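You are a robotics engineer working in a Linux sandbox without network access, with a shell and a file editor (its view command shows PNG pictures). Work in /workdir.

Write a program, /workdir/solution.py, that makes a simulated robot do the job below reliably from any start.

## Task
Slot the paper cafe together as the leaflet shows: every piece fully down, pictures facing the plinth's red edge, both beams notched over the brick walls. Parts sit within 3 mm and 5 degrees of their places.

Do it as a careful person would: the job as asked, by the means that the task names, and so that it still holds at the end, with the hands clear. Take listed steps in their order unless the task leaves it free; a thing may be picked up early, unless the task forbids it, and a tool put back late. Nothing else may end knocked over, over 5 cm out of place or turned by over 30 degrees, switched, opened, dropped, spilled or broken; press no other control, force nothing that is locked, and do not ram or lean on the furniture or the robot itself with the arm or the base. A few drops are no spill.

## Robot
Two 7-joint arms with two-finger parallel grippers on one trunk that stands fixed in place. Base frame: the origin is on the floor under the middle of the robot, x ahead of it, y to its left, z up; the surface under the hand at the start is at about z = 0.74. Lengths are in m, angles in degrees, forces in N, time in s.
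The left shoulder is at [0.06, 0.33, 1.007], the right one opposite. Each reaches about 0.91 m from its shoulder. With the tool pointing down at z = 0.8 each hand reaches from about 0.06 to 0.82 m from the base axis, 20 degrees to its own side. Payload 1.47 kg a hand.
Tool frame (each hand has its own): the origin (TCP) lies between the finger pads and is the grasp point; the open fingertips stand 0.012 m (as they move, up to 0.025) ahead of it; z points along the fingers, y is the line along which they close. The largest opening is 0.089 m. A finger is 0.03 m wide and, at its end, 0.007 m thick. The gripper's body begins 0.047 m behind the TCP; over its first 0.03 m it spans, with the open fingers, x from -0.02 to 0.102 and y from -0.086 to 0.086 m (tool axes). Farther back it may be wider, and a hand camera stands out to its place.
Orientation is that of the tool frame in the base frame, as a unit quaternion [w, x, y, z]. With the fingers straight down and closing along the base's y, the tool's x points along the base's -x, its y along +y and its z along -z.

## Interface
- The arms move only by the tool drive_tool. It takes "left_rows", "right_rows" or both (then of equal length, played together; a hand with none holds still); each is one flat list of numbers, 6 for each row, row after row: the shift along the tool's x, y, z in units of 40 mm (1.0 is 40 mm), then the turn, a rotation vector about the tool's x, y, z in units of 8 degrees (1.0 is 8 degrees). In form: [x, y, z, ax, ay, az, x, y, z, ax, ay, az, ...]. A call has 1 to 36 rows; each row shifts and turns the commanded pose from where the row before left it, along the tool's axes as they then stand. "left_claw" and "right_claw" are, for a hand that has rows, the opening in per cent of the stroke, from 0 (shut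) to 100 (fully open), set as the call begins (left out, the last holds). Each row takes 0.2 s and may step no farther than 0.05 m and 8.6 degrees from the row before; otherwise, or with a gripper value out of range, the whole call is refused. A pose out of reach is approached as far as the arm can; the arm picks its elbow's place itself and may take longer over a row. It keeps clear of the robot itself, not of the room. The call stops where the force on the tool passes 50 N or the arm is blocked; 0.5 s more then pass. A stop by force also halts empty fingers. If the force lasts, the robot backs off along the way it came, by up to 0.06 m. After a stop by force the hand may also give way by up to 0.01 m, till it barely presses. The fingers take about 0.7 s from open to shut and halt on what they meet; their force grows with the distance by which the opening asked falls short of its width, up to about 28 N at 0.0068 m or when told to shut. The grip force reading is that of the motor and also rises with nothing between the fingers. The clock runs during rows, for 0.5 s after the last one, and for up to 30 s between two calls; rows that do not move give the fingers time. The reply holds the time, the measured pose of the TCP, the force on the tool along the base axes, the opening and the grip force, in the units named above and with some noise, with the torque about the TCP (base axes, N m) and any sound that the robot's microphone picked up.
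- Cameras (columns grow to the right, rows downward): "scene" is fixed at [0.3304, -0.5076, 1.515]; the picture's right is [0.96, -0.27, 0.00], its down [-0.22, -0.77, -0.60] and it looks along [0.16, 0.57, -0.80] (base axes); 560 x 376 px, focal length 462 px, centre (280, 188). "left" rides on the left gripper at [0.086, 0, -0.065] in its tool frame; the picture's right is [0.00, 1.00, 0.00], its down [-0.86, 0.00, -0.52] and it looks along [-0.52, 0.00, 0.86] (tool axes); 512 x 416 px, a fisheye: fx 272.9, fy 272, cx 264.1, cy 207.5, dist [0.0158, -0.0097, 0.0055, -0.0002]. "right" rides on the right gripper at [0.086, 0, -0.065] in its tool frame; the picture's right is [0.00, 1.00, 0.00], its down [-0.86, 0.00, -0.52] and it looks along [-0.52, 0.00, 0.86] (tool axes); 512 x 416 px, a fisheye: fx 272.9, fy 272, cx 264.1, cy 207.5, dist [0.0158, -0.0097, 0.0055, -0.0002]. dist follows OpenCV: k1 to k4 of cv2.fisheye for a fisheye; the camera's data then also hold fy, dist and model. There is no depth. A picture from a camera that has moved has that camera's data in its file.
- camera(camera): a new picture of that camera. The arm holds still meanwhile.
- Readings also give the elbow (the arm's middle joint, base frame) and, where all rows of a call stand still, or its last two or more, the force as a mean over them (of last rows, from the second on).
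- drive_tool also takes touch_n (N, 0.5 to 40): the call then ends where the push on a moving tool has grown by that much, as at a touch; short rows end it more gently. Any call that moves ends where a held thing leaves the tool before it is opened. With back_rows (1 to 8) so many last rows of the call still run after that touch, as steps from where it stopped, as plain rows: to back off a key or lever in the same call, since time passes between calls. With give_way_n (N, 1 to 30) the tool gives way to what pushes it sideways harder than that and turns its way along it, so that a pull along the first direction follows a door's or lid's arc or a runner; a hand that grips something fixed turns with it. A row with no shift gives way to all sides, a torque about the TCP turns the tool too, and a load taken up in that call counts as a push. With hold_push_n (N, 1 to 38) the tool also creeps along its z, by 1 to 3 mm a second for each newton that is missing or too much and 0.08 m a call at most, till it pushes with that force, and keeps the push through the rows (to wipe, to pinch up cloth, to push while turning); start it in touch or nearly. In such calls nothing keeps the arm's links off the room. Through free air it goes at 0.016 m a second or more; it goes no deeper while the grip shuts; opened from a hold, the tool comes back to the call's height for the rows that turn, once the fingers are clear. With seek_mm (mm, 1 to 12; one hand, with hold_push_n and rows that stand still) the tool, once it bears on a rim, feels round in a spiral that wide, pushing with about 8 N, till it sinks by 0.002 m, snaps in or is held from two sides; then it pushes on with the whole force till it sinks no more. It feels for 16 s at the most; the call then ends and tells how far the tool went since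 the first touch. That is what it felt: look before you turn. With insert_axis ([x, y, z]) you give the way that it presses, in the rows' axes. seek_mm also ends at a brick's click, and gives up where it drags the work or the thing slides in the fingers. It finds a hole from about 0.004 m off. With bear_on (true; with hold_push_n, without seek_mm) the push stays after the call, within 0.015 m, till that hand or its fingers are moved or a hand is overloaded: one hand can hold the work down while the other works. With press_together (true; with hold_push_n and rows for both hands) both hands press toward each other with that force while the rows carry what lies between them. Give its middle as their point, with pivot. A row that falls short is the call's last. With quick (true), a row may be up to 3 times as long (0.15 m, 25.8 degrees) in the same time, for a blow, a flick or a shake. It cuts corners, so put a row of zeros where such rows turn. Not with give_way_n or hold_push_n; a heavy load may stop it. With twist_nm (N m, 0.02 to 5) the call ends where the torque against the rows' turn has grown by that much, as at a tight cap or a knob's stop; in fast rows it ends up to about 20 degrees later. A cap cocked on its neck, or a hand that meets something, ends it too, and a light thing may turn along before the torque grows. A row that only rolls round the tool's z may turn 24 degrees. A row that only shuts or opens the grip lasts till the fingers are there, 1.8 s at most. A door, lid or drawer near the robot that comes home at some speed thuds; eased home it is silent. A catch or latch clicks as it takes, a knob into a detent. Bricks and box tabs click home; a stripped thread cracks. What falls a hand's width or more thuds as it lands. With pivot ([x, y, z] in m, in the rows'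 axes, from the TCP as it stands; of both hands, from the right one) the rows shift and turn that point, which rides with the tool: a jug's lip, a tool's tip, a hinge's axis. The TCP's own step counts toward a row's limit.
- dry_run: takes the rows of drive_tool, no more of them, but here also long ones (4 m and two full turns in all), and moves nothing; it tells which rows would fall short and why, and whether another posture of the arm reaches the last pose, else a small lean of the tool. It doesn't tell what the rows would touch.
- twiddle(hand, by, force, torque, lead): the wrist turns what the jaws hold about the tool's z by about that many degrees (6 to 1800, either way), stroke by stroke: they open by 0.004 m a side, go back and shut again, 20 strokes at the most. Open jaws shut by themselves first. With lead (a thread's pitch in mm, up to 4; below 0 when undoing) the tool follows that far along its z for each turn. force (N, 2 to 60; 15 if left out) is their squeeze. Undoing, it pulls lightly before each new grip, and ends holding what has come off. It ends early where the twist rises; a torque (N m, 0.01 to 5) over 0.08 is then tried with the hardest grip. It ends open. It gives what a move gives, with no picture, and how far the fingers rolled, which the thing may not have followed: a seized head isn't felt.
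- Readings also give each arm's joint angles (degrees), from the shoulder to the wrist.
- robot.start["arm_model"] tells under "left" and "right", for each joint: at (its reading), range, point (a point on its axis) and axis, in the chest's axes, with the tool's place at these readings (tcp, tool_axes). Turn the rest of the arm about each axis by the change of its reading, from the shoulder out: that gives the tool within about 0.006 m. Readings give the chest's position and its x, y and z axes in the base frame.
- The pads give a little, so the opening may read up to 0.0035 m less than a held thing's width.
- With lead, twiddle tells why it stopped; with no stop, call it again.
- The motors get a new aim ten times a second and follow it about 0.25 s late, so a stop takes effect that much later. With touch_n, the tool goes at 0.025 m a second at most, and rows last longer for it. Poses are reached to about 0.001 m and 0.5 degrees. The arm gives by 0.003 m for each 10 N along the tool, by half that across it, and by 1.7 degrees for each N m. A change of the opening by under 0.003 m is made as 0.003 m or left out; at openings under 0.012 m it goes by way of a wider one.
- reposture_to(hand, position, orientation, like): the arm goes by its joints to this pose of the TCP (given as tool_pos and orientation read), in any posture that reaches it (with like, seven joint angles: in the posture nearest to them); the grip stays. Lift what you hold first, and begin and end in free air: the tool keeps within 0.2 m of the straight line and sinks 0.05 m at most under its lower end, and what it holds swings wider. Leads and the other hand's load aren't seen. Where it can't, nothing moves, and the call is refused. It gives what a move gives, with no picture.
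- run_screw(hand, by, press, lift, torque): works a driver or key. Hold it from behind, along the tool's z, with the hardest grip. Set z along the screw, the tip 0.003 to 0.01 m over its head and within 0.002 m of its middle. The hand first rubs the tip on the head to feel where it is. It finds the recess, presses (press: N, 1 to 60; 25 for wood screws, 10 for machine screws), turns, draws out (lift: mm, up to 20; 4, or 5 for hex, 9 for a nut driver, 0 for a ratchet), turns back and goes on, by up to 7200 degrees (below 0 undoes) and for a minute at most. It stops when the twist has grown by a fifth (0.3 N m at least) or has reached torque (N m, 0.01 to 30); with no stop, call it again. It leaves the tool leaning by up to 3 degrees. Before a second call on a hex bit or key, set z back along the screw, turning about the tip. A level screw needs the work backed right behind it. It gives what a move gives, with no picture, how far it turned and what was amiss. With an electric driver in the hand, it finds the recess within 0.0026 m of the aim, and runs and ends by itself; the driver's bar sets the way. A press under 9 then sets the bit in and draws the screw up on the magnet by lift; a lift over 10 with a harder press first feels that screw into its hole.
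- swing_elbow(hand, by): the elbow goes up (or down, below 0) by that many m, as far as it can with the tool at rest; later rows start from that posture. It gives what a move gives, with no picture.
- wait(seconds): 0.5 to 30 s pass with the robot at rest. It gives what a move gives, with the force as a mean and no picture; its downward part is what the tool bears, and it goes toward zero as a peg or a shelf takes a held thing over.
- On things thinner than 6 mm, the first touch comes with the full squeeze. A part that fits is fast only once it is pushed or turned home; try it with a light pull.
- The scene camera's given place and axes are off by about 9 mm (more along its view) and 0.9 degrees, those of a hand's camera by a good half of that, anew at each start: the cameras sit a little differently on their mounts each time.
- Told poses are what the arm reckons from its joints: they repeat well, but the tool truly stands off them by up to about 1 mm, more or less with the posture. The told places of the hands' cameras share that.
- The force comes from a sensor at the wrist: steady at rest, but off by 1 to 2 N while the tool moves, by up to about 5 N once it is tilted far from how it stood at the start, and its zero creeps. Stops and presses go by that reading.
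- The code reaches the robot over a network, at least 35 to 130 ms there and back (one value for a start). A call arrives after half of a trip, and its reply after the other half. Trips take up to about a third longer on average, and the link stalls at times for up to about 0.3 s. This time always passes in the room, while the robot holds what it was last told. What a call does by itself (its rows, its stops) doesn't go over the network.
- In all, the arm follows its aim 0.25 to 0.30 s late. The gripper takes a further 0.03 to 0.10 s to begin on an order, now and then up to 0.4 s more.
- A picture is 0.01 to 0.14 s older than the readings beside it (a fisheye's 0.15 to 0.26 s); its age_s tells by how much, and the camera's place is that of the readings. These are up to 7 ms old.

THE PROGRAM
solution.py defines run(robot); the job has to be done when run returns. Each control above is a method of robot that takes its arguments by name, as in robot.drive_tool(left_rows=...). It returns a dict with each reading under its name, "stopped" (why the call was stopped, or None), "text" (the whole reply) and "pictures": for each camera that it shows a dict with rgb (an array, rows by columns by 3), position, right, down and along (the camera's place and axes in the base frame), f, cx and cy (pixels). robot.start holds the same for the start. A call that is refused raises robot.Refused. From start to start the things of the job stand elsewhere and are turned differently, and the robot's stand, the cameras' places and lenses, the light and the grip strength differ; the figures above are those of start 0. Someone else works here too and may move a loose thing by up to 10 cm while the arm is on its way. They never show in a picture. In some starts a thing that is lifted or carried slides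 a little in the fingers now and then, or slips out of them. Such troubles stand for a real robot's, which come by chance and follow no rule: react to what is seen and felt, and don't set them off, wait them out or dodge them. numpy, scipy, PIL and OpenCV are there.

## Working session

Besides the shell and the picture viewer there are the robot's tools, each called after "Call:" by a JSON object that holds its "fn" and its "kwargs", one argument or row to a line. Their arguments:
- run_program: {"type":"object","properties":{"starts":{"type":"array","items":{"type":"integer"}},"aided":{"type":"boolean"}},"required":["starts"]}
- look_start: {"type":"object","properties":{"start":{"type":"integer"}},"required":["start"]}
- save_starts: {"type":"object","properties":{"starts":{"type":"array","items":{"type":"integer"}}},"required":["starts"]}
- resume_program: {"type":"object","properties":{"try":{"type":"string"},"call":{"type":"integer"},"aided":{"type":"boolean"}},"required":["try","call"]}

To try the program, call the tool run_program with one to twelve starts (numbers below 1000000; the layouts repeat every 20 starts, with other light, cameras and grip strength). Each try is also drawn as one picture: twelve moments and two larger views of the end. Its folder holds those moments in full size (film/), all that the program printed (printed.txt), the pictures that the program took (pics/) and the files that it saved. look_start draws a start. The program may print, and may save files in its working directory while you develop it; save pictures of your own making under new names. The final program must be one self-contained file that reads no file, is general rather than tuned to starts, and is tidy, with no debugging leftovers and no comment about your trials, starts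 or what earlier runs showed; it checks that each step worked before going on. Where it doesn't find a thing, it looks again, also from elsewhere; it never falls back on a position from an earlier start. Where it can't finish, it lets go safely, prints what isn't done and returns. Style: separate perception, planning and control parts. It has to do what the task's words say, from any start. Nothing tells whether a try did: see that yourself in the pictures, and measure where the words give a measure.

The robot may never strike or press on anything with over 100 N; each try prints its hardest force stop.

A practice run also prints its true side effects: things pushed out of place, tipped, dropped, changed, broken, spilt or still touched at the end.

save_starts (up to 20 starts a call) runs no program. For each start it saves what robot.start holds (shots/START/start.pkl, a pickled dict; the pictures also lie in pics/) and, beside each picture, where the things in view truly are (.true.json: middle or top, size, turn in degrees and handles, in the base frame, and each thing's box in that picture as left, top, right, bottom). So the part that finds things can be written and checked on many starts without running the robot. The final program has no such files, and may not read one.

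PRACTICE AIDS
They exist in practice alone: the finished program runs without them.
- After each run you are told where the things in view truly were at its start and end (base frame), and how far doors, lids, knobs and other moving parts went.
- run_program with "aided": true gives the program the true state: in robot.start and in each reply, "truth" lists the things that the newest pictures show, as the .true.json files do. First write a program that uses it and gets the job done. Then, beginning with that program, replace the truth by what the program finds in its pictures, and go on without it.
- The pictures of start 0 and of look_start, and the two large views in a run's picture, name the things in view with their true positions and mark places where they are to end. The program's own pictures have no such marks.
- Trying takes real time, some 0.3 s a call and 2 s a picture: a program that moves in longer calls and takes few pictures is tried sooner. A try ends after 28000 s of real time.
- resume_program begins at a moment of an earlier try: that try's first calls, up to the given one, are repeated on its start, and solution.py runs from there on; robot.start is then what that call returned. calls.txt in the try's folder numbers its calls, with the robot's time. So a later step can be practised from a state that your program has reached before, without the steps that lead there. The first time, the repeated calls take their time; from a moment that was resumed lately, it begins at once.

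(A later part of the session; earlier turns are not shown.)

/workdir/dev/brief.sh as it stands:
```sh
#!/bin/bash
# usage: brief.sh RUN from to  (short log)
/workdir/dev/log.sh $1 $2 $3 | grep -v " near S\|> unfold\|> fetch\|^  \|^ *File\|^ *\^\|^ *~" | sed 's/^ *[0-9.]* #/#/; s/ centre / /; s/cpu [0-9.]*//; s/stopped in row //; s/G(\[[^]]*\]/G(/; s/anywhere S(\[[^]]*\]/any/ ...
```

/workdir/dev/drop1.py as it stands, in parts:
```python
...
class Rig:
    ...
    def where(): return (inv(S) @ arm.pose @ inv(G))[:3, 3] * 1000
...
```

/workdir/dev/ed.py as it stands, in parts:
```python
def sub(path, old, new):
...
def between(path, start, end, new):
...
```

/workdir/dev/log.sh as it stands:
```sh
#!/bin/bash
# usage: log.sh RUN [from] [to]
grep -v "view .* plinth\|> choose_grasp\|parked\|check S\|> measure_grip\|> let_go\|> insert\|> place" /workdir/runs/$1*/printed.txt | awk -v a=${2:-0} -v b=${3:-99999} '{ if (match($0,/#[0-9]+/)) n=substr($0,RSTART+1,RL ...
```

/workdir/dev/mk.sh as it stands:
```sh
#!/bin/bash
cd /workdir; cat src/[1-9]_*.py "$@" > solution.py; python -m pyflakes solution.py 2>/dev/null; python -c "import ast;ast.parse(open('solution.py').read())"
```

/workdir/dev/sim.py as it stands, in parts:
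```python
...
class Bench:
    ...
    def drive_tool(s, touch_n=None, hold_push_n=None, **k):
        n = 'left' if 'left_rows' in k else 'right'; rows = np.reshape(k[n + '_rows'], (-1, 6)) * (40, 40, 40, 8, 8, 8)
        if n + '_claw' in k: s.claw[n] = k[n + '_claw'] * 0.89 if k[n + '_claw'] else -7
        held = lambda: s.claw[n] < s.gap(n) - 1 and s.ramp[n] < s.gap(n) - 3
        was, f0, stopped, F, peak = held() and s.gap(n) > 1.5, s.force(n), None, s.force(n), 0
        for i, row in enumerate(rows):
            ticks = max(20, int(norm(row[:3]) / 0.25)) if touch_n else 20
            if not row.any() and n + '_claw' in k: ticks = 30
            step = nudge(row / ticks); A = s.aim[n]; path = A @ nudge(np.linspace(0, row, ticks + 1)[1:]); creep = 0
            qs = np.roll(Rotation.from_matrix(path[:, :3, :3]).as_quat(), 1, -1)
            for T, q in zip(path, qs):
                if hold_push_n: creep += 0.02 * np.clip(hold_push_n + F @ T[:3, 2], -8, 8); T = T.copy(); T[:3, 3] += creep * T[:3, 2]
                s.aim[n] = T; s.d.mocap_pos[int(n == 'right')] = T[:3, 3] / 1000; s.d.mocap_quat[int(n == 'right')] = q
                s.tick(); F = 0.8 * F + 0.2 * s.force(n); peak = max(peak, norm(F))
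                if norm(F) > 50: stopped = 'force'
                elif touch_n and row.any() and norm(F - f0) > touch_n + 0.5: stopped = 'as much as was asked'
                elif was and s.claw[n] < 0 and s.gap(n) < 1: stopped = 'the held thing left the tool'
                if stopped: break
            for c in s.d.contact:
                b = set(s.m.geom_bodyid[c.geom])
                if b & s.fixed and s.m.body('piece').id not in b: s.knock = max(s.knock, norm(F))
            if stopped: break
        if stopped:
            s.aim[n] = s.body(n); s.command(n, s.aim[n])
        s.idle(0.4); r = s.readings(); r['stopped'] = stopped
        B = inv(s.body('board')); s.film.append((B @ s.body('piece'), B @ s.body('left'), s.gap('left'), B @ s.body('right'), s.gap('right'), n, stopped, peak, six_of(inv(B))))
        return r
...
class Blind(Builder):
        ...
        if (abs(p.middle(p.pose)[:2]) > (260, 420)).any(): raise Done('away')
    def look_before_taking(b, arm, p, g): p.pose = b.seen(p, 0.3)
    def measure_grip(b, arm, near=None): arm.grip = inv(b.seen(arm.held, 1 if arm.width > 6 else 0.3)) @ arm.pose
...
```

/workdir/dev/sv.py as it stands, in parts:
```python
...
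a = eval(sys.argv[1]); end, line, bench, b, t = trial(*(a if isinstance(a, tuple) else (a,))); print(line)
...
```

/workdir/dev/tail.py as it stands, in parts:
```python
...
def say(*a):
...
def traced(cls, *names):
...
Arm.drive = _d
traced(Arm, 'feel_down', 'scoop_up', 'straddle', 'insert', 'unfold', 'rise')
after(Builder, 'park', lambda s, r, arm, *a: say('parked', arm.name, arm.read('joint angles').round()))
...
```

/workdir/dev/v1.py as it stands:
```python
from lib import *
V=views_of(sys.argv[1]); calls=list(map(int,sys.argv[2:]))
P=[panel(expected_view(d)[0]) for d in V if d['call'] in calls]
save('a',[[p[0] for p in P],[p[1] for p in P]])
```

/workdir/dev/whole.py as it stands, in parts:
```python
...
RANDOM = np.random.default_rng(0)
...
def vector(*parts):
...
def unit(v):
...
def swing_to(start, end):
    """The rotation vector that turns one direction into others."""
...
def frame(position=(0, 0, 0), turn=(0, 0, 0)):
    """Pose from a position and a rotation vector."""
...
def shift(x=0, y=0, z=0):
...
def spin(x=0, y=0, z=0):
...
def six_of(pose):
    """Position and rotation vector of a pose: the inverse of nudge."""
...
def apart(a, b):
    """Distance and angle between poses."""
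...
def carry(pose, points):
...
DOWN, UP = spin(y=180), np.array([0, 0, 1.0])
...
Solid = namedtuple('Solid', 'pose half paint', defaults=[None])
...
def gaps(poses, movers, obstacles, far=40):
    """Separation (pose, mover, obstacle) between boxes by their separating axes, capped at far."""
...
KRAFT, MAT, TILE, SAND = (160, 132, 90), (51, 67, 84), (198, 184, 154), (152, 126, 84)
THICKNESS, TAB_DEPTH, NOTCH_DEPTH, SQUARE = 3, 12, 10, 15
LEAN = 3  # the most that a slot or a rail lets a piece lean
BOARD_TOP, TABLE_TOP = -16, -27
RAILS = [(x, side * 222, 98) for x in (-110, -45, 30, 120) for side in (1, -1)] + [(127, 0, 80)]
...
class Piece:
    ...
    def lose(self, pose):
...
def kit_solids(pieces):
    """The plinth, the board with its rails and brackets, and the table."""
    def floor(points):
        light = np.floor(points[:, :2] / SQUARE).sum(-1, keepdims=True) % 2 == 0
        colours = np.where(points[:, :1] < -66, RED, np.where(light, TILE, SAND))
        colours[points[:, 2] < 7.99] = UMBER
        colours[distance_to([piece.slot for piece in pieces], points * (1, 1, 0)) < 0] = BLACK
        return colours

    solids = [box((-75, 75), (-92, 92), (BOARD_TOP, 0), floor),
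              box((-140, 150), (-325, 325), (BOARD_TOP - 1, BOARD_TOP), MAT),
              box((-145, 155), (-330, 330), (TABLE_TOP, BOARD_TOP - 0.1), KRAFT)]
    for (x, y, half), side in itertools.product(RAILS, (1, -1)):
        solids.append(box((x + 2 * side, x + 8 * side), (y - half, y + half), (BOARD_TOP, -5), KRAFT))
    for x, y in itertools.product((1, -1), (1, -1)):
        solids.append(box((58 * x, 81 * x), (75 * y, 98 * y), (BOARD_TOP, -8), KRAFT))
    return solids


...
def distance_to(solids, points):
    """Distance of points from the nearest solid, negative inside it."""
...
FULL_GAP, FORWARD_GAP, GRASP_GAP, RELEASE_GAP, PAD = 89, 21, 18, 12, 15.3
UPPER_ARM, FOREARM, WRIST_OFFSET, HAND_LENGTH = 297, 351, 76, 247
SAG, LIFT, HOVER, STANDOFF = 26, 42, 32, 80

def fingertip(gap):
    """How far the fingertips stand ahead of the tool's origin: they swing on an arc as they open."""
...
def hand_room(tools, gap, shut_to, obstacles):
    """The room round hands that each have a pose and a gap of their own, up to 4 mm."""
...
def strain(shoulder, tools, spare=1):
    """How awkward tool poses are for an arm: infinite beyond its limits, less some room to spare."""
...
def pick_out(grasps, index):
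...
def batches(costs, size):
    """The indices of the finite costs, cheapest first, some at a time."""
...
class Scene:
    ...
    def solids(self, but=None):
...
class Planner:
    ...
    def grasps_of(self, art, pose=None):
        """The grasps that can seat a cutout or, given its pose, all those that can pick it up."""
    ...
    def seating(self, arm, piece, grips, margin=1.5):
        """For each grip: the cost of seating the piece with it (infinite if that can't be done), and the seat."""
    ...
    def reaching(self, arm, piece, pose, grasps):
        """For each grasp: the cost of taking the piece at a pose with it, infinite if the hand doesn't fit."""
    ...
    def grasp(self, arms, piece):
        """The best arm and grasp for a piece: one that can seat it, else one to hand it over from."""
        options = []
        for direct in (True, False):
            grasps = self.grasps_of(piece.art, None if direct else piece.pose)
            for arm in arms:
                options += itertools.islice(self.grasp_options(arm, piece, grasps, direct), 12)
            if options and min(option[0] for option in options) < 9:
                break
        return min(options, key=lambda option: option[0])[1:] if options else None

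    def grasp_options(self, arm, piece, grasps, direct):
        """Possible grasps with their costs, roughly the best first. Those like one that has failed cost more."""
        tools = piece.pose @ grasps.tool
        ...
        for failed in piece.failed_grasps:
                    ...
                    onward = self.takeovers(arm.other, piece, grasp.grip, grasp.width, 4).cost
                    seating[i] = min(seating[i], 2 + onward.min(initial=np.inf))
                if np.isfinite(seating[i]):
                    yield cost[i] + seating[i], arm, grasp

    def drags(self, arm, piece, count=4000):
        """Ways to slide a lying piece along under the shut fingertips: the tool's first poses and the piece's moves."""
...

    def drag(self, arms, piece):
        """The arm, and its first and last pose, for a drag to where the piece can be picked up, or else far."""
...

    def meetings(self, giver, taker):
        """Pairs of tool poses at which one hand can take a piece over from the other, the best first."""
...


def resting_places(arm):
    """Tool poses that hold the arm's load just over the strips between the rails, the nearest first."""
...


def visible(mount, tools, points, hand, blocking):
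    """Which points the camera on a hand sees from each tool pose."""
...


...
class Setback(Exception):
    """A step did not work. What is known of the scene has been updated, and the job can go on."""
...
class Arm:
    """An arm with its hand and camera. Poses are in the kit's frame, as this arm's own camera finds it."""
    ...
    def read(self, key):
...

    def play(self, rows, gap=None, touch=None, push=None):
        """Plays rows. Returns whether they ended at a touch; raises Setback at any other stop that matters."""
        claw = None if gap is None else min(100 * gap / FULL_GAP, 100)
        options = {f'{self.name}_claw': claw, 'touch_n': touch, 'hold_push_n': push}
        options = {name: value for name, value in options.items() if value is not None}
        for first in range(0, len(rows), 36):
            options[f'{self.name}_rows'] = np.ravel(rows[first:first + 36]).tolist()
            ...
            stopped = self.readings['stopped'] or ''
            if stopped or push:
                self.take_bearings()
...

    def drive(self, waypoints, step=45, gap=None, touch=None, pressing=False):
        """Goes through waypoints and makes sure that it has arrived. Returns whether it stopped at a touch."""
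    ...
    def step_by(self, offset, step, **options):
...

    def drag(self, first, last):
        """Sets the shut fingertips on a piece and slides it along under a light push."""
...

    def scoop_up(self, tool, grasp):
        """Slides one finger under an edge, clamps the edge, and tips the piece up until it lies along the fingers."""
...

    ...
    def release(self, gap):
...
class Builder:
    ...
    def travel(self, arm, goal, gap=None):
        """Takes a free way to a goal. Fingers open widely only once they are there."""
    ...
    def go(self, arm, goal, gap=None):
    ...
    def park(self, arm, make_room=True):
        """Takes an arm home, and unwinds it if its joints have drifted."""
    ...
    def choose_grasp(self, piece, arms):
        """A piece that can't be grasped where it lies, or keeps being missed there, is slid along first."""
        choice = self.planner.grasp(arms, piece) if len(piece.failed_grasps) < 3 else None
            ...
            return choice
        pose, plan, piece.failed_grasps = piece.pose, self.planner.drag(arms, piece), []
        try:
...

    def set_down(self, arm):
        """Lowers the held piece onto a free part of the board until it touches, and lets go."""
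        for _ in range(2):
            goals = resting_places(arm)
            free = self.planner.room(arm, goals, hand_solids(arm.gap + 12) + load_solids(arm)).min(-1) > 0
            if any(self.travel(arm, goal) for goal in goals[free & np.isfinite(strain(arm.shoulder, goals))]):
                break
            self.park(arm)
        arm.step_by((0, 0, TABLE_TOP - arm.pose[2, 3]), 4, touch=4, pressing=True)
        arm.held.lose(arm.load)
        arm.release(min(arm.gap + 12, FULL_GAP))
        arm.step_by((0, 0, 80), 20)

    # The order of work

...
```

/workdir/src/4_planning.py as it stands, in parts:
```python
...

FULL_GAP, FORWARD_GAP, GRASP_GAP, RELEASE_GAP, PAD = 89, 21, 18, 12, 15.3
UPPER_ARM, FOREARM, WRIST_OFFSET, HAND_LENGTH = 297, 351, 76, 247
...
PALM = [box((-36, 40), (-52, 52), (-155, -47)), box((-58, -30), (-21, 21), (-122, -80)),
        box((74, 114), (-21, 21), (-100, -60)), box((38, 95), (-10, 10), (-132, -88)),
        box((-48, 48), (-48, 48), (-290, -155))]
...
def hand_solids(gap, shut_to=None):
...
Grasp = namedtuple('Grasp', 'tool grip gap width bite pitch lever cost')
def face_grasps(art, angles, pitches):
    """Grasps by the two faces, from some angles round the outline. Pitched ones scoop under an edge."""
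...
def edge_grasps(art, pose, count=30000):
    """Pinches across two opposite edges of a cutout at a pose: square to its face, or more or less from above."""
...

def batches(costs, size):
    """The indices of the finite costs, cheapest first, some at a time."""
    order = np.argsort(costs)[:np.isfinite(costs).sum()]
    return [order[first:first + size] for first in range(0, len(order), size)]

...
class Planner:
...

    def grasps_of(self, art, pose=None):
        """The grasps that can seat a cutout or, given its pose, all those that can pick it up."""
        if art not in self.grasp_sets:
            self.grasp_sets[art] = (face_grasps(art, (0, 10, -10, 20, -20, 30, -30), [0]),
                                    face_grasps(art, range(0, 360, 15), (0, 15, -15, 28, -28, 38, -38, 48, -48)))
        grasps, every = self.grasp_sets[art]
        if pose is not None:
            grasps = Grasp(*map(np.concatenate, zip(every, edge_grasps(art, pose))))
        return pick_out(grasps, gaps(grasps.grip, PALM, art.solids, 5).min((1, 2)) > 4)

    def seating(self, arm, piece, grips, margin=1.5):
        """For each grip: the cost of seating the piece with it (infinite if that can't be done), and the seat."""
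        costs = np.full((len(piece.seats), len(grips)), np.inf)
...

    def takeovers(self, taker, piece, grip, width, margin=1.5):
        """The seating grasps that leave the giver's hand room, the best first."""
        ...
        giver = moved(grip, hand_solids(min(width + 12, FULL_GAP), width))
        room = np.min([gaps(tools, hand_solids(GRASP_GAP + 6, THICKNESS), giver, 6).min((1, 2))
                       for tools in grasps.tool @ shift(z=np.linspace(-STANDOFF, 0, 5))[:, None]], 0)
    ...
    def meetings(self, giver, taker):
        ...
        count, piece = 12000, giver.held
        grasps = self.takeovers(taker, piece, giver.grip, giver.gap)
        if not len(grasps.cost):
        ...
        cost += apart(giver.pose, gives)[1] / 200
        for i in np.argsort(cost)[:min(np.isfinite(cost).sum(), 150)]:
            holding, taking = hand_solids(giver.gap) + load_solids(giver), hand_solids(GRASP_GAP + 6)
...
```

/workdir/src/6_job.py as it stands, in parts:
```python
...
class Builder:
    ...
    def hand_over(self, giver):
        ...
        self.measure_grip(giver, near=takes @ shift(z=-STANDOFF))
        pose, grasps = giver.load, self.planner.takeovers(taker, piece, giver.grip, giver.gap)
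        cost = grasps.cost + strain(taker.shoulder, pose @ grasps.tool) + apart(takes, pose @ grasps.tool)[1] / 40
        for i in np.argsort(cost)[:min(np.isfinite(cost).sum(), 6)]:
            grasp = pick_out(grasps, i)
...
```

View /workdir/view/a.png

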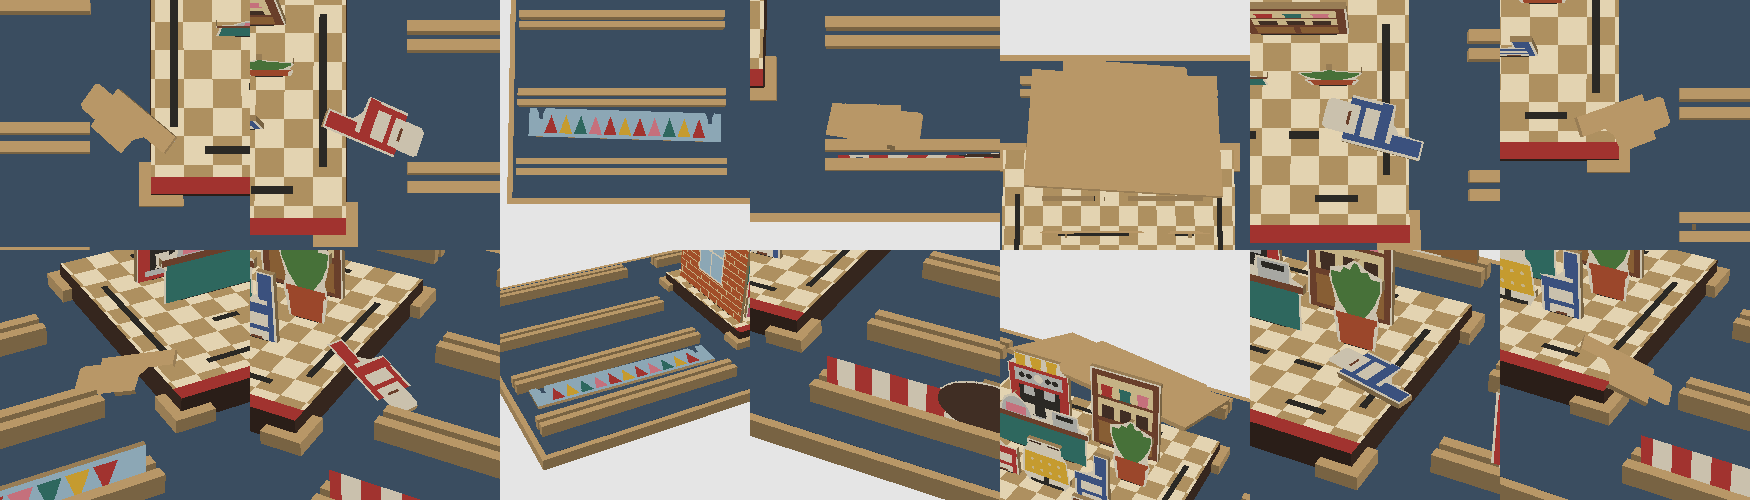

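```bash
cd /workdir; python dev/resume.py 022_start26 258 90; cat > dev/p_.py <<'E'
from ed import *
sub('/workdir/dev/tail.py',"traced(Arm, 'feel_down',","""_drag = Arm.drag
def _g(self, first, last):
    say('drag', six_of(first), six_of(last)); _drag(self, first, last); say('dragged', six_of(self.pose))
Arm.drag = _g
traced(Arm, 'feel_down',""")
E
cd dev; python p_.py; cd ..; dev/mk.sh dev/tail.py dev/x_resume.py; dev/brief.sh 022_start26 240 270 | head
```

```text
resume at call 258
#251 any gain 0.51 like 0.75 cover 0.93)
#258 any gain 1.73 like 0.82 cover 2.94)
#258 = blue chair [-45.9 104.9 -10.1] yaw -90.4 tilt 80.9 TRUE 
blue chair: no hand can get at it
#258 > search blue chair
```

Call:
{"fn": "resume_program", "kwargs": {
  "try": "022_start26",
  "call": 258
}}

```text
start 26: the program ran to its end; ended at 737 s after 90 calls; force stops 0; side effects: none; picture: runs/027_start26/film.png
truly, at the start (base frame, m): espresso machine cutout middle [0.55, -0.215, 0.787], turned -90.0 degrees; dresser cutout middle [0.55, -0.305, 0.79], turned -90.0 degrees; counter cutout middle [0.55, 0.215, 0.781], turned -90.0 degrees; pot plant cutout middle [0.55, 0.12, 0.783], turned -90.0 degrees; red chair cutout middle [0.475, -0.205, 0.778], turned -90.0 degrees; round table cutout middle [0.475, 0.25, 0.776], turned -90.0 degrees; blue chair cutout middle [0.475, 0.12, 0.778], turned -90.0 degrees; flower box cutout middle [0.475, -0.31, 0.771], turned -90.0 degrees; chalkboard cutout middle [0.475, 0.182, 0.775], turned -90.0 degrees; striped wall cutout middle [0.647, -0.04, 0.807], turned -90.0 degrees; brick wall cutout middle [0.64, 0.182, 0.807], turned -90.0 degrees; brick wall cutout middle [0.64, -0.262, 0.807], turned -90.0 degrees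; bunting beam cutout middle [0.41, 0.182, 0.764], turned -90.0 degrees; awning beam cutout middle [0.41, -0.262, 0.77], turned -90.0 degrees; chequered plinth middle [0.52, -0.04, 0.759], turned -90.0 degrees; blue project board middle [0.525, -0.04, 0.751], turned -90.0 degrees
truly, at the end (base frame, m): espresso machine cutout middle [0.556, -0.004, 0.792], turned -90.0 degrees; dresser cutout middle [0.556, -0.074, 0.795], turned -90.0 degrees; counter cutout middle [0.529, -0.02, 0.785], turned -90.0 degrees; pot plant cutout middle [0.529, -0.092, 0.788], turned -90.0 degrees; red chair cutout middle [0.475, -0.205, 0.778], turned -90.0 degrees; round table cutout middle [0.475, 0.25, 0.776], turned -90.0 degrees; blue chair cutout middle [0.479, 0.064, 0.756], turned -90.0 degrees; flower box cutout middle [0.474, -0.31, 0.771], turned -90.0 degrees; chalkboard cutout middle [0.475, 0.182, 0.775], turned -90.0 degrees; striped wall cutout middle [0.647, -0.04, 0.807], turned -90.0 degrees; brick wall cutout middle [0.64, 0.182, 0.807], turned -90.0 degrees; brick wall cutout middle [0.64, -0.262, 0.807], turned -90.0 degrees; bunting beam cutout middle [0.41, 0.182, 0.764], turned -90.0 degrees; awning beam cutout middle [0.41, -0.262, 0.77], turned -90.0 degrees; chequered plinth middle [0.52, -0.04, 0.759], turned -90.0 degrees; blue project board middle [0.525, -0.04, 0.751], turned -90.0 degrees
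  builder.build()
    ~~~~~~~~~~~~~^^
  File "solution.py", line 1987, in build
    self.assemble(pieces)
    ~~~~~~~~~~~~~^^^^^^^^
  File "solution.py", line 1971, in assemble
    self.attempt(self.advance, piece)
    ~~~~~~~~~~~~^^^^^^^^^^^^^^^^^^^^^
  File "solution.py", line 2096, in _a
    return _attempt(self, step, piece)
  File "solution.py", line 1948, in attempt
    step(piece)
    ~~~~^^^^^^^
  File "solution.py", line 1939, in advance
    self.search(piece)
    ~~~~~~~~~~~^^^^^^^
  File "solution.py", line 2035, in g
    r = f(self, *a, **k)
  File "solution.py", line 2080, in g
    r = f(self, *a, **k); hook(self, r, *a, **k); return r
  File "solution.py", line 1683, in search
    self.search_patch(piece, around, -0.05 if around is last else 0.05)
    ~~~~~~~~~~~~~~~~~^^^^^^^^^^^^^^^^^^^^^^^^^^^^^^^^^^^^^^^^^^^^^^^^^^
  File "solution.py", line 1697, in search_patch
    views.append(self.observe(arm, piece, area, sides, (nearest, nearest + 80), earlier=views))
                 ~~~~~~~~~~~~^^^^^^^^^^^^^^^^^^^^^^^^^^^^^^^^^^^^^^^^^^^^^^^^^^^^^^^^^^^^^^^^^
  File "solution.py", line 1568, in observe
    self.aim_camera(arm, sought, *where, **options)
    ~~~~~~~~~~~~~~~^^^^^^^^^^^^^^^^^^^^^^^^^^^^^^^^
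  File "solution.py", line 1562, in aim_camera
    if sum(apart(goal, arm.pose)) < 0.1 and arm.gap > (gap or 0) - 3 or self.travel(arm, goal, gap):
                                                                        ~~~~~~~~~~~^^^^^^^^^^^^^^^^
  File "solution.py", line 1519, in travel
    arm.drive(way, 30 if arm.held else 45, gap if on_the_way == gap else None)
    ~~~~~~~~~^^^^^^^^^^^^^^^^^^^^^^^^^^^^^^^^^^^^^^^^^^^^^^^^^^^^^^^^^^^^^^^^^
  File "solution.py", line 2115, in _d
    try: return _drive(self, waypoints, *a, **k)
                ~~~~~~^^^^^^^^^^^^^^^^^^^^^^^^^^
  File "solution.py", line 1359, in drive
    if self.play(self.rows(waypoints, step, pause=0 if touch else 1), gap, touch):
       ~~~~~~~~~^^^^^^^^^^^^^^^^^^^^^^^^^^^^^^^^^^^^^^^^^^^^^^^^^^^^^^^^^^^^^^^^^
  File "solution.py", line 1340, in play
    self.readings.update(self.robot.drive_tool(**options))
                         ~~~~~~~~~~~~~~~~~~~~~^^^^^^^^^^^
  File "solution.py", line 2048, in call
    if DEV['calls'] > DEV.get('limit', 1100): raise RuntimeError('too many calls')
                                              ^^^^^^^^^^^^^^^^^^^^^^^^^^^^^^^^^^^^
RuntimeError: too many calls

cpu 106.288811132 calls 349 attempts [2, 2, 2, 2, 9, 0, 0, 0, 0, 0, 0, 0, 0, 0]
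```

```bash
cd /workdir; dev/brief.sh 027_start26 258 348 | grep -v "> search" | head -50; cd dev; python v1.py 027 $(grep "view .* plinth" ../runs/027_start26/printed.txt | awk '{print substr($2,2)}' | sed -n '6p;12p;18p;24p')
```

```text
#274 any gain 0.98 like 0.80 cover 1.77)
#280 any gain 2.34 like 0.85 cover 4.01)
#280 = blue chair [-46.1 104.8 -10] yaw -91.1 tilt 80.1 TRUE 
#285  right stop: - F [0.4 0.3 0.2] gap 0.0 
#285 drag [-37.6 109.7 16.5 180 0.4 -0] [ 30.4 109.7 16.5 180 0.4 -0]
#286  right stop: touch@13 F [0.5 0.7 0.9] gap 0.0 
#288 dragged [ 30.3 109.3 39.9 179.8 0.7 -0.4]
blue chair: it had to be slid along
#288 > rise right
#302 any gain 1.09 like 0.80 cover 1.94)
#308 any gain 2.24 like 0.84 cover 3.82)
#308 = blue chair [-45.3 105 -10.2] yaw -91.1 tilt 81.1 TRUE 
#310  left stop: - F [ 0.4 -0.5 0.8] gap 0.0 
#310 drag [-48.9 100.4 18.5 179.9 5.1 -0] [ 17.3 100.4 18.5 179.9 5.1 -0]
#311  left stop: touch@14 F [ 0.4 -0.4 1.1] gap 0.0 
#313 dragged [ 15.7 101.3 48.3 -179.9 -5.1 0.4]
blue chair: it had to be slid along
#326 any gain 1.05 like 0.79 cover 1.96)
#332 any gain 2.39 like 0.80 cover 4.10)
#332 = blue chair [-42.4 104.9 -10.8] yaw -90.2 tilt 82.1 TRUE 
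#334  left stop: - F [0.1 0 0.8] gap 0.0 
#334 drag [-37.7 110.2 16 169.2 61.3 -0] [ -2.6 130.4 16 159.8 82.9 -0]
#335  left stop: touch@12 F [0.3 0.1 1.1] gap 0.0 
#337 dragged [ -2.6 130.8 40.9 159.9 82.6 -0]
blue chair: it had to be slid along
Traceback (most recent call last):
RuntimeError: too many calls

 calls 349 attempts [2, 2, 2, 2, 9, 0, 0, 0, 0, 0, 0, 0, 0, 0]
```

View /workdir/view/a.png

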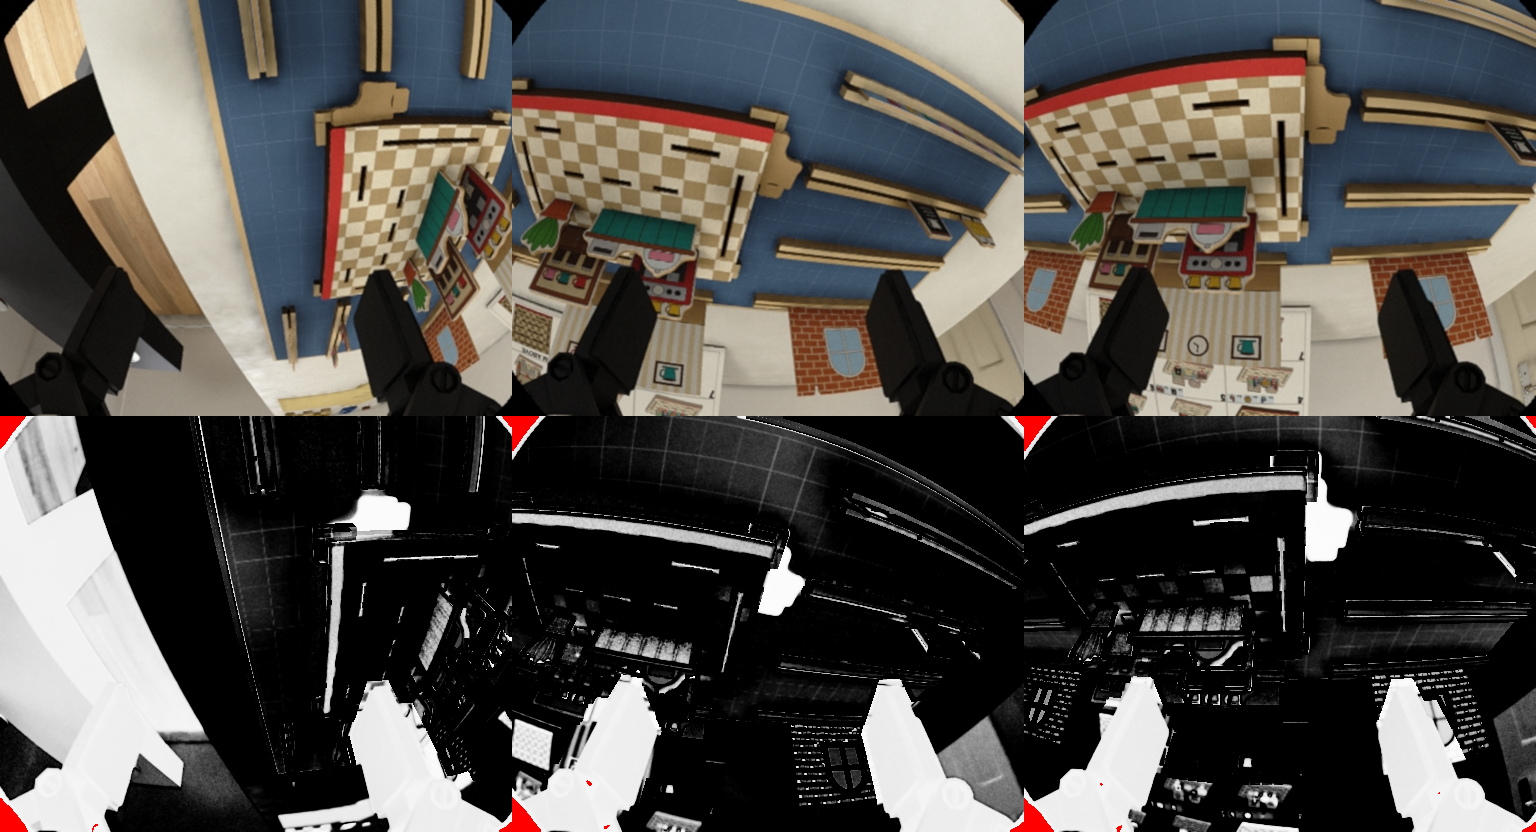

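```bash
cd /workdir/dev; cat > p_.py <<'E'
from ed import *
between(4,"    def drags(self, arm, piece, count=4000):","    def meetings",'''    def pushes(self, arm, piece, count=4000):
        """Ways to push a lying piece along with the shut fingertips: their costs, the first tool poses, the steps."""
        rim, obstacles = carry(piece.pose, piece.art.outline), self.scene.obstacles(piece)
        heading, aside, length = RANDOM.uniform((0, -15, 5), (360, 15, 45), (count, 3)).T
        lines = frame(carry(piece.pose, piece.art.balance)[0], vector(0, 0, heading)) @ shift(y=aside)
        broadside, roll = RANDOM.integers(2, size=(2, count))
        (ahead, wide), (x, y, z) = np.where(broadside, [[7], [PAD]], [[PAD], [7]]), carry(inv(lines), rim).T
        first = np.where(abs(y) < wide + 2, x, np.inf).argmin(0), np.arange(count)
        tips = lines @ shift(x[first] - ahead - PUSH_GAP, 0, z[first] - 0.8) @ spin(z=90 * broadside + 180 * roll)
        tools, steps = tips @ DOWN @ shift(z=-fingertip(0)), lines[:, :3, 0] * (length[:, None] + PUSH_GAP)
        cost = np.where(abs(y[first]) < wide - 2, np.maximum(abs(y[first] + aside) - 3, 0) / 4, np.inf)
        least = np.minimum(distance_to(obstacles, rim[::3]), 1.5) - 0.7
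        for part in np.linspace(0, 1, 8):
            free = np.nonzero(np.isfinite(cost))[0]
            poses, slid = frame(part * steps[free]) @ tools[free], (part * length[:, None] * unit(steps))[free, None]
            fits = (hand_room(poses, 0, 0, obstacles) > 0.2) & (distance_to(obstacles, rim[::3] + slid) > least).all(-1)
            cost[free] += np.where(fits, strain(arm.shoulder, poses) / 8, np.inf)
        best = np.argsort(cost - length / 30)[:min(np.isfinite(cost).sum(), 80)]
        return zip(cost[best], tools[best], steps[best])

    def push(self, arms, piece):
        """The arm, its first pose and its step, for a push to where the piece can be picked up, or else far."""
        normal, rim = piece.pose[:3, 2] * np.sign(piece.pose[2, 2]), carry(piece.pose, piece.art.rim)
        foot = rim[rim[:, 2].argmin()]
        flat = frame(foot, swing_to(normal, UP)) @ frame(-foot) @ piece.pose
        grasps, options = self.grasps_of(piece.art, flat), []
        for arm in arms:
            handy = pick_out(grasps, np.argsort(grasps.cost + 3 * strain(arm.shoulder, flat @ grasps.tool))[:1500:5])
            for cost, tool, step in self.pushes(arm, piece):
                move = frame(step - PUSH_GAP * unit(step))
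                falls = distance_to(self.scene.solids(piece), carry(move @ flat, piece.art.rim)).min() > 0
                taking = self.reaching(arm, piece, move @ (flat if falls else piece.pose), handy) + handy.cost
                options.append((cost + min(taking.min() + norm(step) / 40, 25 - norm(step) / 10), arm, tool, step))
        return min(options, key=lambda option: option[0])[1:] if options else None

    def resting_places(self, arm, count=6000):
        """Tool poses that lay the arm's load as flat as can be on an open part of the board, the best first.
        A wall is too wide to be pinched, so it is laid on the rails, where a finger can get under it."""
        art, obstacles = arm.held.art, self.scene.obstacles()
        floor = BOARD_TOP if min(art.width, art.height) < FULL_GAP else RAIL_TOP
        tools = frame(turn=RANDOM.normal(size=(count, 3)) * (30, 30, 0)) @ spin(z=RANDOM.uniform(0, 360, count)) @ DOWN
        loads, spots = tools @ inv(arm.grip), vector(*RANDOM.uniform((-115, -280), (90, 280), (count, 2)).T, floor)
        rims = carry(loads, art.rim)
        lowest = np.minimum(rims[..., 2].min(1) - THICKNESS, -fingertip(arm.gap) - 6)
        offsets = spots - vector(*rims.mean(1)[:, :2].T, lowest)
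        tools, footprints = frame(offsets) @ tools, (rims + offsets[:, None]) * (1, 1, 0) + (0, 0, floor + 4)
        beside = [solid for solid in obstacles if carry(solid.pose, [solid.half, -solid.half])[:, 2].max() > floor + 4]
        cost = strain(arm.shoulder, tools) / 3 + 6 * (1 - abs(loads[:, 2, 2]))
        cost -= np.minimum(distance_to(beside, footprints).min(-1), 25) / 5
        for index in batches(cost, 300):
            fits = hand_room(tools[index], min(arm.gap + 12, FULL_GAP), arm.gap, obstacles) > 1
            yield from tools[index[fits]]

''')
between(4,"def resting_places(arm):","def visible","")
sub(4,"SAG, LIFT, HOVER, STANDOFF = 26, 42, 32, 80","SAG, LIFT, HOVER, STANDOFF, PUSH_GAP = 26, 42, 32, 80, 3")
sub(2,"BOARD_TOP, TABLE_TOP = -16, -27","RAIL_TOP, BOARD_TOP, TABLE_TOP = -5, -16, -27")
sub(2,"(BOARD_TOP, -5), KRAFT","(BOARD_TOP, RAIL_TOP), KRAFT")
sub(4,"""                    seating[i] = min(seating[i], 2 + onward.min(initial=np.inf))
""","""                    seating[i] = min(seating[i], 2 + onward.min(initial=16))
""")
sub(4,"one that can seat it, else one to hand it over from.","one that can seat it, else one to hand it over or to move it with.")
between(5,"    def drag(self, first, last):","    def scoop_up",'''    def push(self, tool, step):
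        """Sets the shut fingertips down beside a piece, just clear of what it lies on, and pushes it along."""
        touched = self.drive(list(tool @ shift(z=np.array([-5, 2.5]))), (5, 1.3), touch=3, pressing=True)
        self.step_by((0, 0, 0.8 if touched else 2), 2, pressing=True)
        self.step_by(step, 3, touch=4, pressing=True)
        self.drive([frame(-PUSH_GAP * unit(step)) @ self.pose, shift(z=HOVER) @ self.pose], 10)

''')
sub(5,"def play(self, rows, gap=None, touch=None, push=None):","def play(self, rows, gap=None, touch=None):")
sub(5,"""        options = {f'{self.name}_claw': claw, 'touch_n': touch, 'hold_push_n': push}
        options = {name: value for name, value in options.items() if value is not None}
""","""        options = {name: value for name, value in ((f'{self.name}_claw', claw), ('touch_n', touch)) if value is not None}
""")
sub(5,"if stopped or push:","if stopped:")
between(6,"        pose, plan, piece.failed_grasps = piece.pose","    def look_before_taking",'''        pose, plan, piece.failed_grasps = piece.pose, self.planner.push(arms, piece), []
        try:
            if plan:
                arm, tool, step = plan
                self.park(arm.other)
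                self.go(arm, shift(z=HOVER) @ tool, 0)
                arm.push(tool, step)
                pose = frame(step) @ pose
        finally:
            piece.lose(pose)
        raise Setback('it had to be pushed along' if plan else 'no hand can get at it')

''')
sub(6,"is slid along first","is pushed along first")
between(6,"    def set_down(self, arm):","    # The order of work",'''    def set_down(self, arm):
        """Lowers the held piece onto a free part of the board until it touches, and lets go."""
        self.park(arm.other)
        for _ in range(2):
            places = itertools.islice(self.planner.resting_places(arm), 20)
            if any(self.travel(arm, shift(z=HOVER) @ tool) for tool in places):
                break
            self.park(arm)
        arm.step_by((0, 0, TABLE_TOP - arm.pose[2, 3]), 3, touch=4, pressing=True)
        arm.held.lose(arm.load)
        arm.release(min(arm.gap + 12, FULL_GAP))
        arm.drive([arm.pose @ shift(z=-LIFT), shift(z=HOVER) @ arm.pose @ shift(z=-LIFT)], 15)

''')
f='/workdir/dev/tail.py'
between(f,"_drag = Arm.drag","traced(Arm, 'feel_down',","""_push = Arm.push
def _g(self, first, step):
    say('push', six_of(first), step); _push(self, first, step); say('pushed', six_of(self.pose))
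Arm.push = _g
""")
E
python p_.py; ./mk.sh; export OMP_NUM_THREADS=1 OPENBLAS_NUM_THREADS=1;  timeout 570 python sim.py "[18,20,26,29,30,36,43,48,51,60,90]"; cut -c1-400 sim.log
```

```text
{'ok': 4, 'FAIL': 6, 'away': 1}
18 blue chai [-39 106  -4] n24 FAIL a16 pinch25/37 b3 l1, HO, !hands cannot meet, pinch54/59 b1 l21, HO, !hands cannot meet, pinch25/37 b3 l1, HO, !hands cannot meet, BOARD 6, pinch25/37 b3 l2, HO, !hands cannot meet, BOARD 4, pinch25/37 b2 l1, HO, !hands cannot meet [14s]
20 red chair [ -18 -107   -4] n22 FAIL a16 pinch25/37 b2 l3, HO, !hands cannot meet, BOARD 4, pinch25/37 b2 l0, HO, !hands cannot meet, pinch25/37 b2 l1, HO, !hands cannot meet, BOARD 2, pinch25/37 b2 l0, HO, !hands cannot meet, pinch25/37 b2 l1, HO, !hands cannot meet [13s]
26 bunting b [-71 219 -15] n0 FAIL a16 !had to be pushed along, !no hand can get at it, !had to be pushed along, !no hand can get at it x2, !had to be pushed along, BOARD 3, !no hand can get at it [23s]
29 dresser [  95 -125   -7] n11 away a11 pinch79/89 b1 l3, HO, !hands cannot meet, pinch79/89 b3 l0, HO, !other hand missed it, HO, !slipped out of fingers, face b33, !fingers missed it [15s]
30 pot plant [ 11 -12   2] n0 ok KNOCK5 a5 pinch62/67 b1 l0, HO [5s]
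36 chalkboar [ -95 -150   -6] n41 ok a8 pinch49/61 b7 l41, HO, !hands cannot meet, pinch22/34 b1 l1, HO [9s]
43 dresser [  76 -165  -14] n0 ok KNOCK5 a11 pinch79/89 b2 l8, !arm was stopped: force, pinch79/89 b2 l7, !arm was stopped: force, BOARD 5, !had to be pushed along, pinch79/89 b1 l1, HO [16s]
48 red chair [ -45 -129   -4] n90 FAIL a16 face b13, HO, !hands cannot meet, face b21, HO, !hands cannot meet, BOARD 8, pinch54/66 b4 l50, HO, !hands cannot meet, pinch25/37 b3 l1, HO, !hands cannot meet, pinch25/37 b3 l0, HO, !hands cannot meet [15s]
51 striped w [93 -5 21] n24 ok a10 face b37, !fingers missed it, !had to be pushed along x2, face b13 p48 [26s]
60 blue chai [-14 -74   2] n0 FAIL a16 pinch25/37 b2 l1, HO, !hands cannot meet, pinch25/37 b2 l0, HO, !hands cannot meet, pinch25/37 b2 l1, HO, !hands cannot meet, pinch55/67 b3 l2, HO, !hands cannot meet, pinch25/37 b2 l2, HO [14s]
90 red chair [-57 -95   0] n32 FAIL a16 pinch25/37 b4 l11, HO, !hands cannot meet, BOARD 4, pinch25/37 b2 l1, HO, !hands cannot meet, BOARD 9, pinch25/37 b2 l2, HO, !hands cannot meet, BOARD 14, pinch25/37 b2 l2, HO, !hands cannot meet, pinch25/37 b3 l0, HO, !hands cannot meet [14s]
```

```bash
cd /workdir/dev; cat > p_.py <<'E'
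from ed import *
between(4,"    def grasps_of(self, art, pose=None):","    def seating",'''    def grasps_of(self, art, pose=None):
        """The grasps that can seat a cutout or, given its pose, all those that can pick it up."""
        def fitting(grasps):
            return pick_out(grasps, gaps(grasps.grip, PALM, art.solids, 5).min((1, 2)) > 4)

        if art not in self.grasp_sets:
            self.grasp_sets[art] = [fitting(face_grasps(art, angles, pitches)) for angles, pitches in (
                (range(-30, 31, 10), [0]), (range(0, 360, 15), (0, 15, -15, 28, -28, 38, -38, 48, -48)))]
        seating, every = self.grasp_sets[art]
        return seating if pose is None else Grasp(*map(np.concatenate, zip(every, fitting(edge_grasps(art, pose)))))

''')
between(4,"    def takeovers(self, taker, piece, grip, width, margin=1.5):","    def pushes",'''    def takeovers(self, taker, piece, grips, widths, margin, most):
        """Up to so many grasps that can seat a piece, and their costs for each grip of the hand that gives it."""
        grasps = self.grasps_of(piece.art)
        cost = grasps.cost + self.seating(taker, piece, grasps.grip)[0]
        index = RANDOM.permutation(np.nonzero(np.isfinite(cost))[0])
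        index = index[np.argsort(grasps.bite[index] > 17, kind='stable')][:most]
        swept = [Solid(shift(z=-STANDOFF / 2) @ solid.pose, solid.half + (0, 0, STANDOFF / 2))
                 for solid in hand_solids(HANDOVER_GAP, THICKNESS)]
        givers = (inv(grasps.tool[index]) @ grips[:, None]).reshape(-1, 4, 4)
        shut, room = np.repeat(widths, len(index)), np.full(len(givers), 4.0)
        for gap in (shut, np.minimum(shut + RELEASE_GAP, FULL_GAP)):
            free = room > margin
            room[free] = np.minimum(room[free], hand_room(givers[free], gap[free], shut[free], swept))
        crowding = np.where(room > margin, (4 - room) / 2, np.inf).reshape(len(grips), len(index))
        return pick_out(grasps, index), cost[index] + crowding

    def takeover(self, giver):
        """The grasps with which the other hand can take over the piece that a hand holds, the best first."""
        grasps, (cost,) = self.takeovers(giver.other, giver.held, giver.grip[None], [giver.gap], 1, 2000)
        return pick_out(grasps._replace(cost=cost), cheapest(cost))

    def grasp(self, arms, piece):
        """The best arm and grasp for a piece: one that can seat it, else one to hand it over or to move it with."""
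        options = []
        for direct in (True, False):
            grasps = self.grasps_of(piece.art, None if direct else piece.pose)
            for arm in arms:
                options += itertools.islice(self.grasp_options(arm, piece, grasps, direct), 8)
            if options and min(option[0] for option in options) < 9:
                break
        return min(options, key=lambda option: option[0])[1:] if options else None

    def grasp_options(self, arm, piece, grasps, direct):
        """Possible grasps with their costs, roughly the best first. Those like one that has failed cost more."""
        tools, best = piece.pose @ grasps.tool, np.inf
        own_cost = grasps.cost + strain(arm.shoulder, tools)
        for failed in piece.failed_grasps:
            distance, angle = apart(failed, tools)
            own_cost += 3 * np.exp(-distance / 25 - angle / 30)
        for index in batches(own_cost, 600):
            if own_cost[index[0]] + 5 * (not direct) > best:
                return
            cost = own_cost[index] + self.reaching(arm, piece, piece.pose, pick_out(grasps, index))
            kept = cheapest(cost)[::1 if direct else 1 + np.isfinite(cost).sum() // 50]
            batch, cost = pick_out(grasps, index[kept]), cost[kept]
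            onward, seats = self.seating(arm, piece, batch.grip)
            onward += apart(piece.pose @ batch.grip, seats @ batch.grip)[1] / 400
            if not direct:
                takeovers = self.takeovers(arm.other, piece, batch.grip, batch.width, 3.5, 80)[1]
                onward = np.minimum(onward, 2 + takeovers.min(-1, initial=DETOUR))
            for i in cheapest(cost + onward, 1):
                best = min(best, cost[i] + onward[i])
                yield cost[i] + onward[i], arm, pick_out(batch, i)

''')
sub(4,"""def batches(costs, size):
    \"\"\"The indices of the finite costs, cheapest first, some at a time.\"\"\"
    order = np.argsort(costs)[:np.isfinite(costs).sum()]
""","""def cheapest(costs, most=None):
    \"\"\"The indices of the finite costs, the lowest first.\"\"\"
    return np.argsort(costs)[:np.isfinite(costs).sum()][:most]


def batches(costs, size):
    order = cheapest(costs)
""")
sub(4,"best = np.argsort(cost - length / 30)[:min(np.isfinite(cost).sum(), 80)]","best = cheapest(cost - length / 30, 80)")
sub(4,"for i in np.argsort(cost)[:min(np.isfinite(cost).sum(), 150)]:","for i in cheapest(cost, 150):")
sub(6,"for i in np.argsort(cost)[:min(np.isfinite(cost).sum(), 6)]:","for i in cheapest(cost, 6):")
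sub(4,"grasps = self.takeovers(taker, piece, giver.grip, giver.gap)","grasps = self.takeover(giver)")
sub(6,"self.planner.takeovers(taker, piece, giver.grip, giver.gap)","self.planner.takeover(giver)")
sub(4,"FULL_GAP, FORWARD_GAP, GRASP_GAP, RELEASE_GAP, PAD = 89, 21, 18, 12, 15.3","FULL_GAP, HANDOVER_GAP, FORWARD_GAP, GRASP_GAP, RELEASE_GAP, PAD = 89, 24, 21, 18, 12, 15.3")
sub(4,"PUSH_GAP = 26, 42, 32, 80, 3\n","PUSH_GAP = 26, 42, 32, 80, 3\nDETOUR = 14  # the cost of a grasp that only serves to lay a piece down elsewhere\n")
import re
for f in ('/workdir/src/4_planning.py','/workdir/src/6_job.py'):
    s=open(f).read(); open(f,'w').write(s.replace('GRASP_GAP + 6','HANDOVER_GAP'))
E
python p_.py; ./mk.sh; export OMP_NUM_THREADS=1 OPENBLAS_NUM_THREADS=1;  timeout 570 python sim.py "[18,20,29,48,60,90,35,47]"; cut -c1-400 sim.log;  python sv.py 43 0 "(-0.6,-0.6,1)" | cut -c1-160 | head -7; cp ../view/a.png ../view/b.png;  python sv.py 26 0 "(-0.3,0.5,1)" | cut -c1-200; python -c "
import cv2, numpy as np
cv2.imwrite('../view/a.png', np.vstack([cv2.imread('../view/b.png')[:250], cv2.imread('../view/a.png')]))"
```

```text
{'ok': 8}
18 blue chai [-39 106  -4] n24 ok a8 pinch25/37 b3 l1, HO, !hands cannot meet, pinch25/37 b2 l0, HO [8s]
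20 red chair [ -18 -107   -4] n22 ok a8 pinch25/37 b2 l3, HO, !hands cannot meet, BOARD 4, pinch16/28 b2 l0, HO [9s]
29 dresser [  95 -125   -7] n11 ok a8 pinch79/89 b1 l3, HO, !hands cannot meet, pinch79/89 b1 l0, HO [10s]
48 red chair [ -45 -129   -4] n90 ok a5 face b13, HO [4s]
60 blue chai [-14 -74   2] n0 ok a8 pinch25/37 b2 l1, HO, !hands cannot meet, pinch26/38 b2 l0, HO [9s]
90 red chair [-57 -95   0] n32 ok a8 pinch25/37 b2 l30, HO, !hands cannot meet, pinch16/28 b1 l3, HO [11s]
35 flower bo [ -83 -210   -9] n15 ok a5 pinch48/60 b1 l4, HO [9s]
47 round tab [  0 289  -9] n14 ok a6 pinch37/49 b2 l9, HO, ! hand cannot get at it, HO [6s]
43 dresser [  76 -165  -14] n0 ok a5 pinch79/84 b2 l6, HO
0 right None peak 6.3 gaps 12.0 12.0 [  75.7 -165.5  -14.5] in tool [  -9.    0.   42.    2. -174.   -0.] board [0. 0. 0.]
1 right None peak 1.0 gaps 12.0 84.0 [  75.7 -165.5  -14.5] in tool [  -9.    0.   42.    2. -174.   -0.] board [0. 0. 0.]
2 right as much as was asked peak 4.7 gaps 12.0 84.0 [  75.7 -165.5  -14.5] in tool [  -9.    0.   15.    2. -174.   -0.] board [0. 0. 0.]
3 right None peak 0.2 gaps 12.0 84.0 [  75.7 -165.5  -14.5] in tool [  -9.    0.   16.    2. -174.   -0.] board [0. 0. 0.]
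4 right None peak 6.1 gaps 12.0 79.3 [  75.5 -165.8  -14.5] in tool [  -9.   -0.   16.    1. -175.    0.] board [-0.  -0.1  0. ]
5 right None peak 5.7 gaps 12.0 79.0 [  75.5 -165.8   64.5] in tool [  -9.   -0.   17.    0. -174.   -0.] board [-0.  -0.1  0. ]
26 bunting b [-71 219 -15] n0 FAIL a16 !had to be pushed along, !no hand can get at it x4, !had to be pushed along, BOARD 19, !no hand can get at it
0 left None peak 5.6 gaps 0.0 12.0 [-70.7 219.  -14.5] in tool [110.  -3.  56.   0.  -0.   5.] board [ 0. -0. -0.]
1 left as much as was asked peak 3.9 gaps 0.0 12.0 [-70.7 219.  -14.5] in tool [110.  -3.  23.   0.  -0.   5.] board [ 0. -0. -0.]
2 left None peak 0.3 gaps 0.0 12.0 [-70.7 219.  -14.5] in tool [110.  -3.  23.   0.  -0.   5.] board [ 0. -0. -0.]
3 left None peak 0.3 gaps 0.0 12.0 [-66.5 191.7 -14.4] in tool [107.  -6.  23.   0.  -0.   4.] board [ 0.1 -0.3  0. ]
4 left None peak 1.2 gaps -0.0 12.0 [-66.5 191.7 -14.4] in tool [107.  -6.  55.   0.  -0.   4.] board [ 0.1 -0.3  0. ]
5 left None peak 5.8 gaps -0.0 12.0 [-66.5 191.7 -14.4] in tool [ -58. -286.  284.   -0.   -0.  -60.] board [ 0.1 -0.3  0. ]
6 left None peak 5.8 gaps 0.0 12.0 [-66.5 191.7 -14.5] in tool [110.  -9.  58.   0.  -0.   1.] board [ 0.1 -0.3  0. ]
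7 left None peak 0.6 gaps -0.0 12.0 [-66.5 191.7 -14.5] in tool [110.  -9.  23.   0.  -0.   1.] board [ 0.1 -0.3  0. ]
8 left None peak 0.1 gaps 0.0 12.0 [-66.5 191.7 -14.5] in tool [110.  -9.  25.   0.   0.   1.] board [ 0.1 -0.3  0. ]
9 left None peak 2.2 gaps 0.0 12.0 [-66.6 189.  -14.5] in tool [106. -10.  25.   0.  -0.   0.] board [  1.5 -18.8   0.3]
10 left None peak 1.2 gaps 0.0 12.0 [-66.6 189.  -14.5] in tool [106. -10.  57.   0.  -0.   0.] board [  1.5 -18.8   0.3]
11 left None peak 6.0 gaps -0.0 12.0 [-66.6 189.  -14.5] in tool [ -48. -305.  284.    0.   -0.  -60.] board [  1.5 -18.8   0.3]
```

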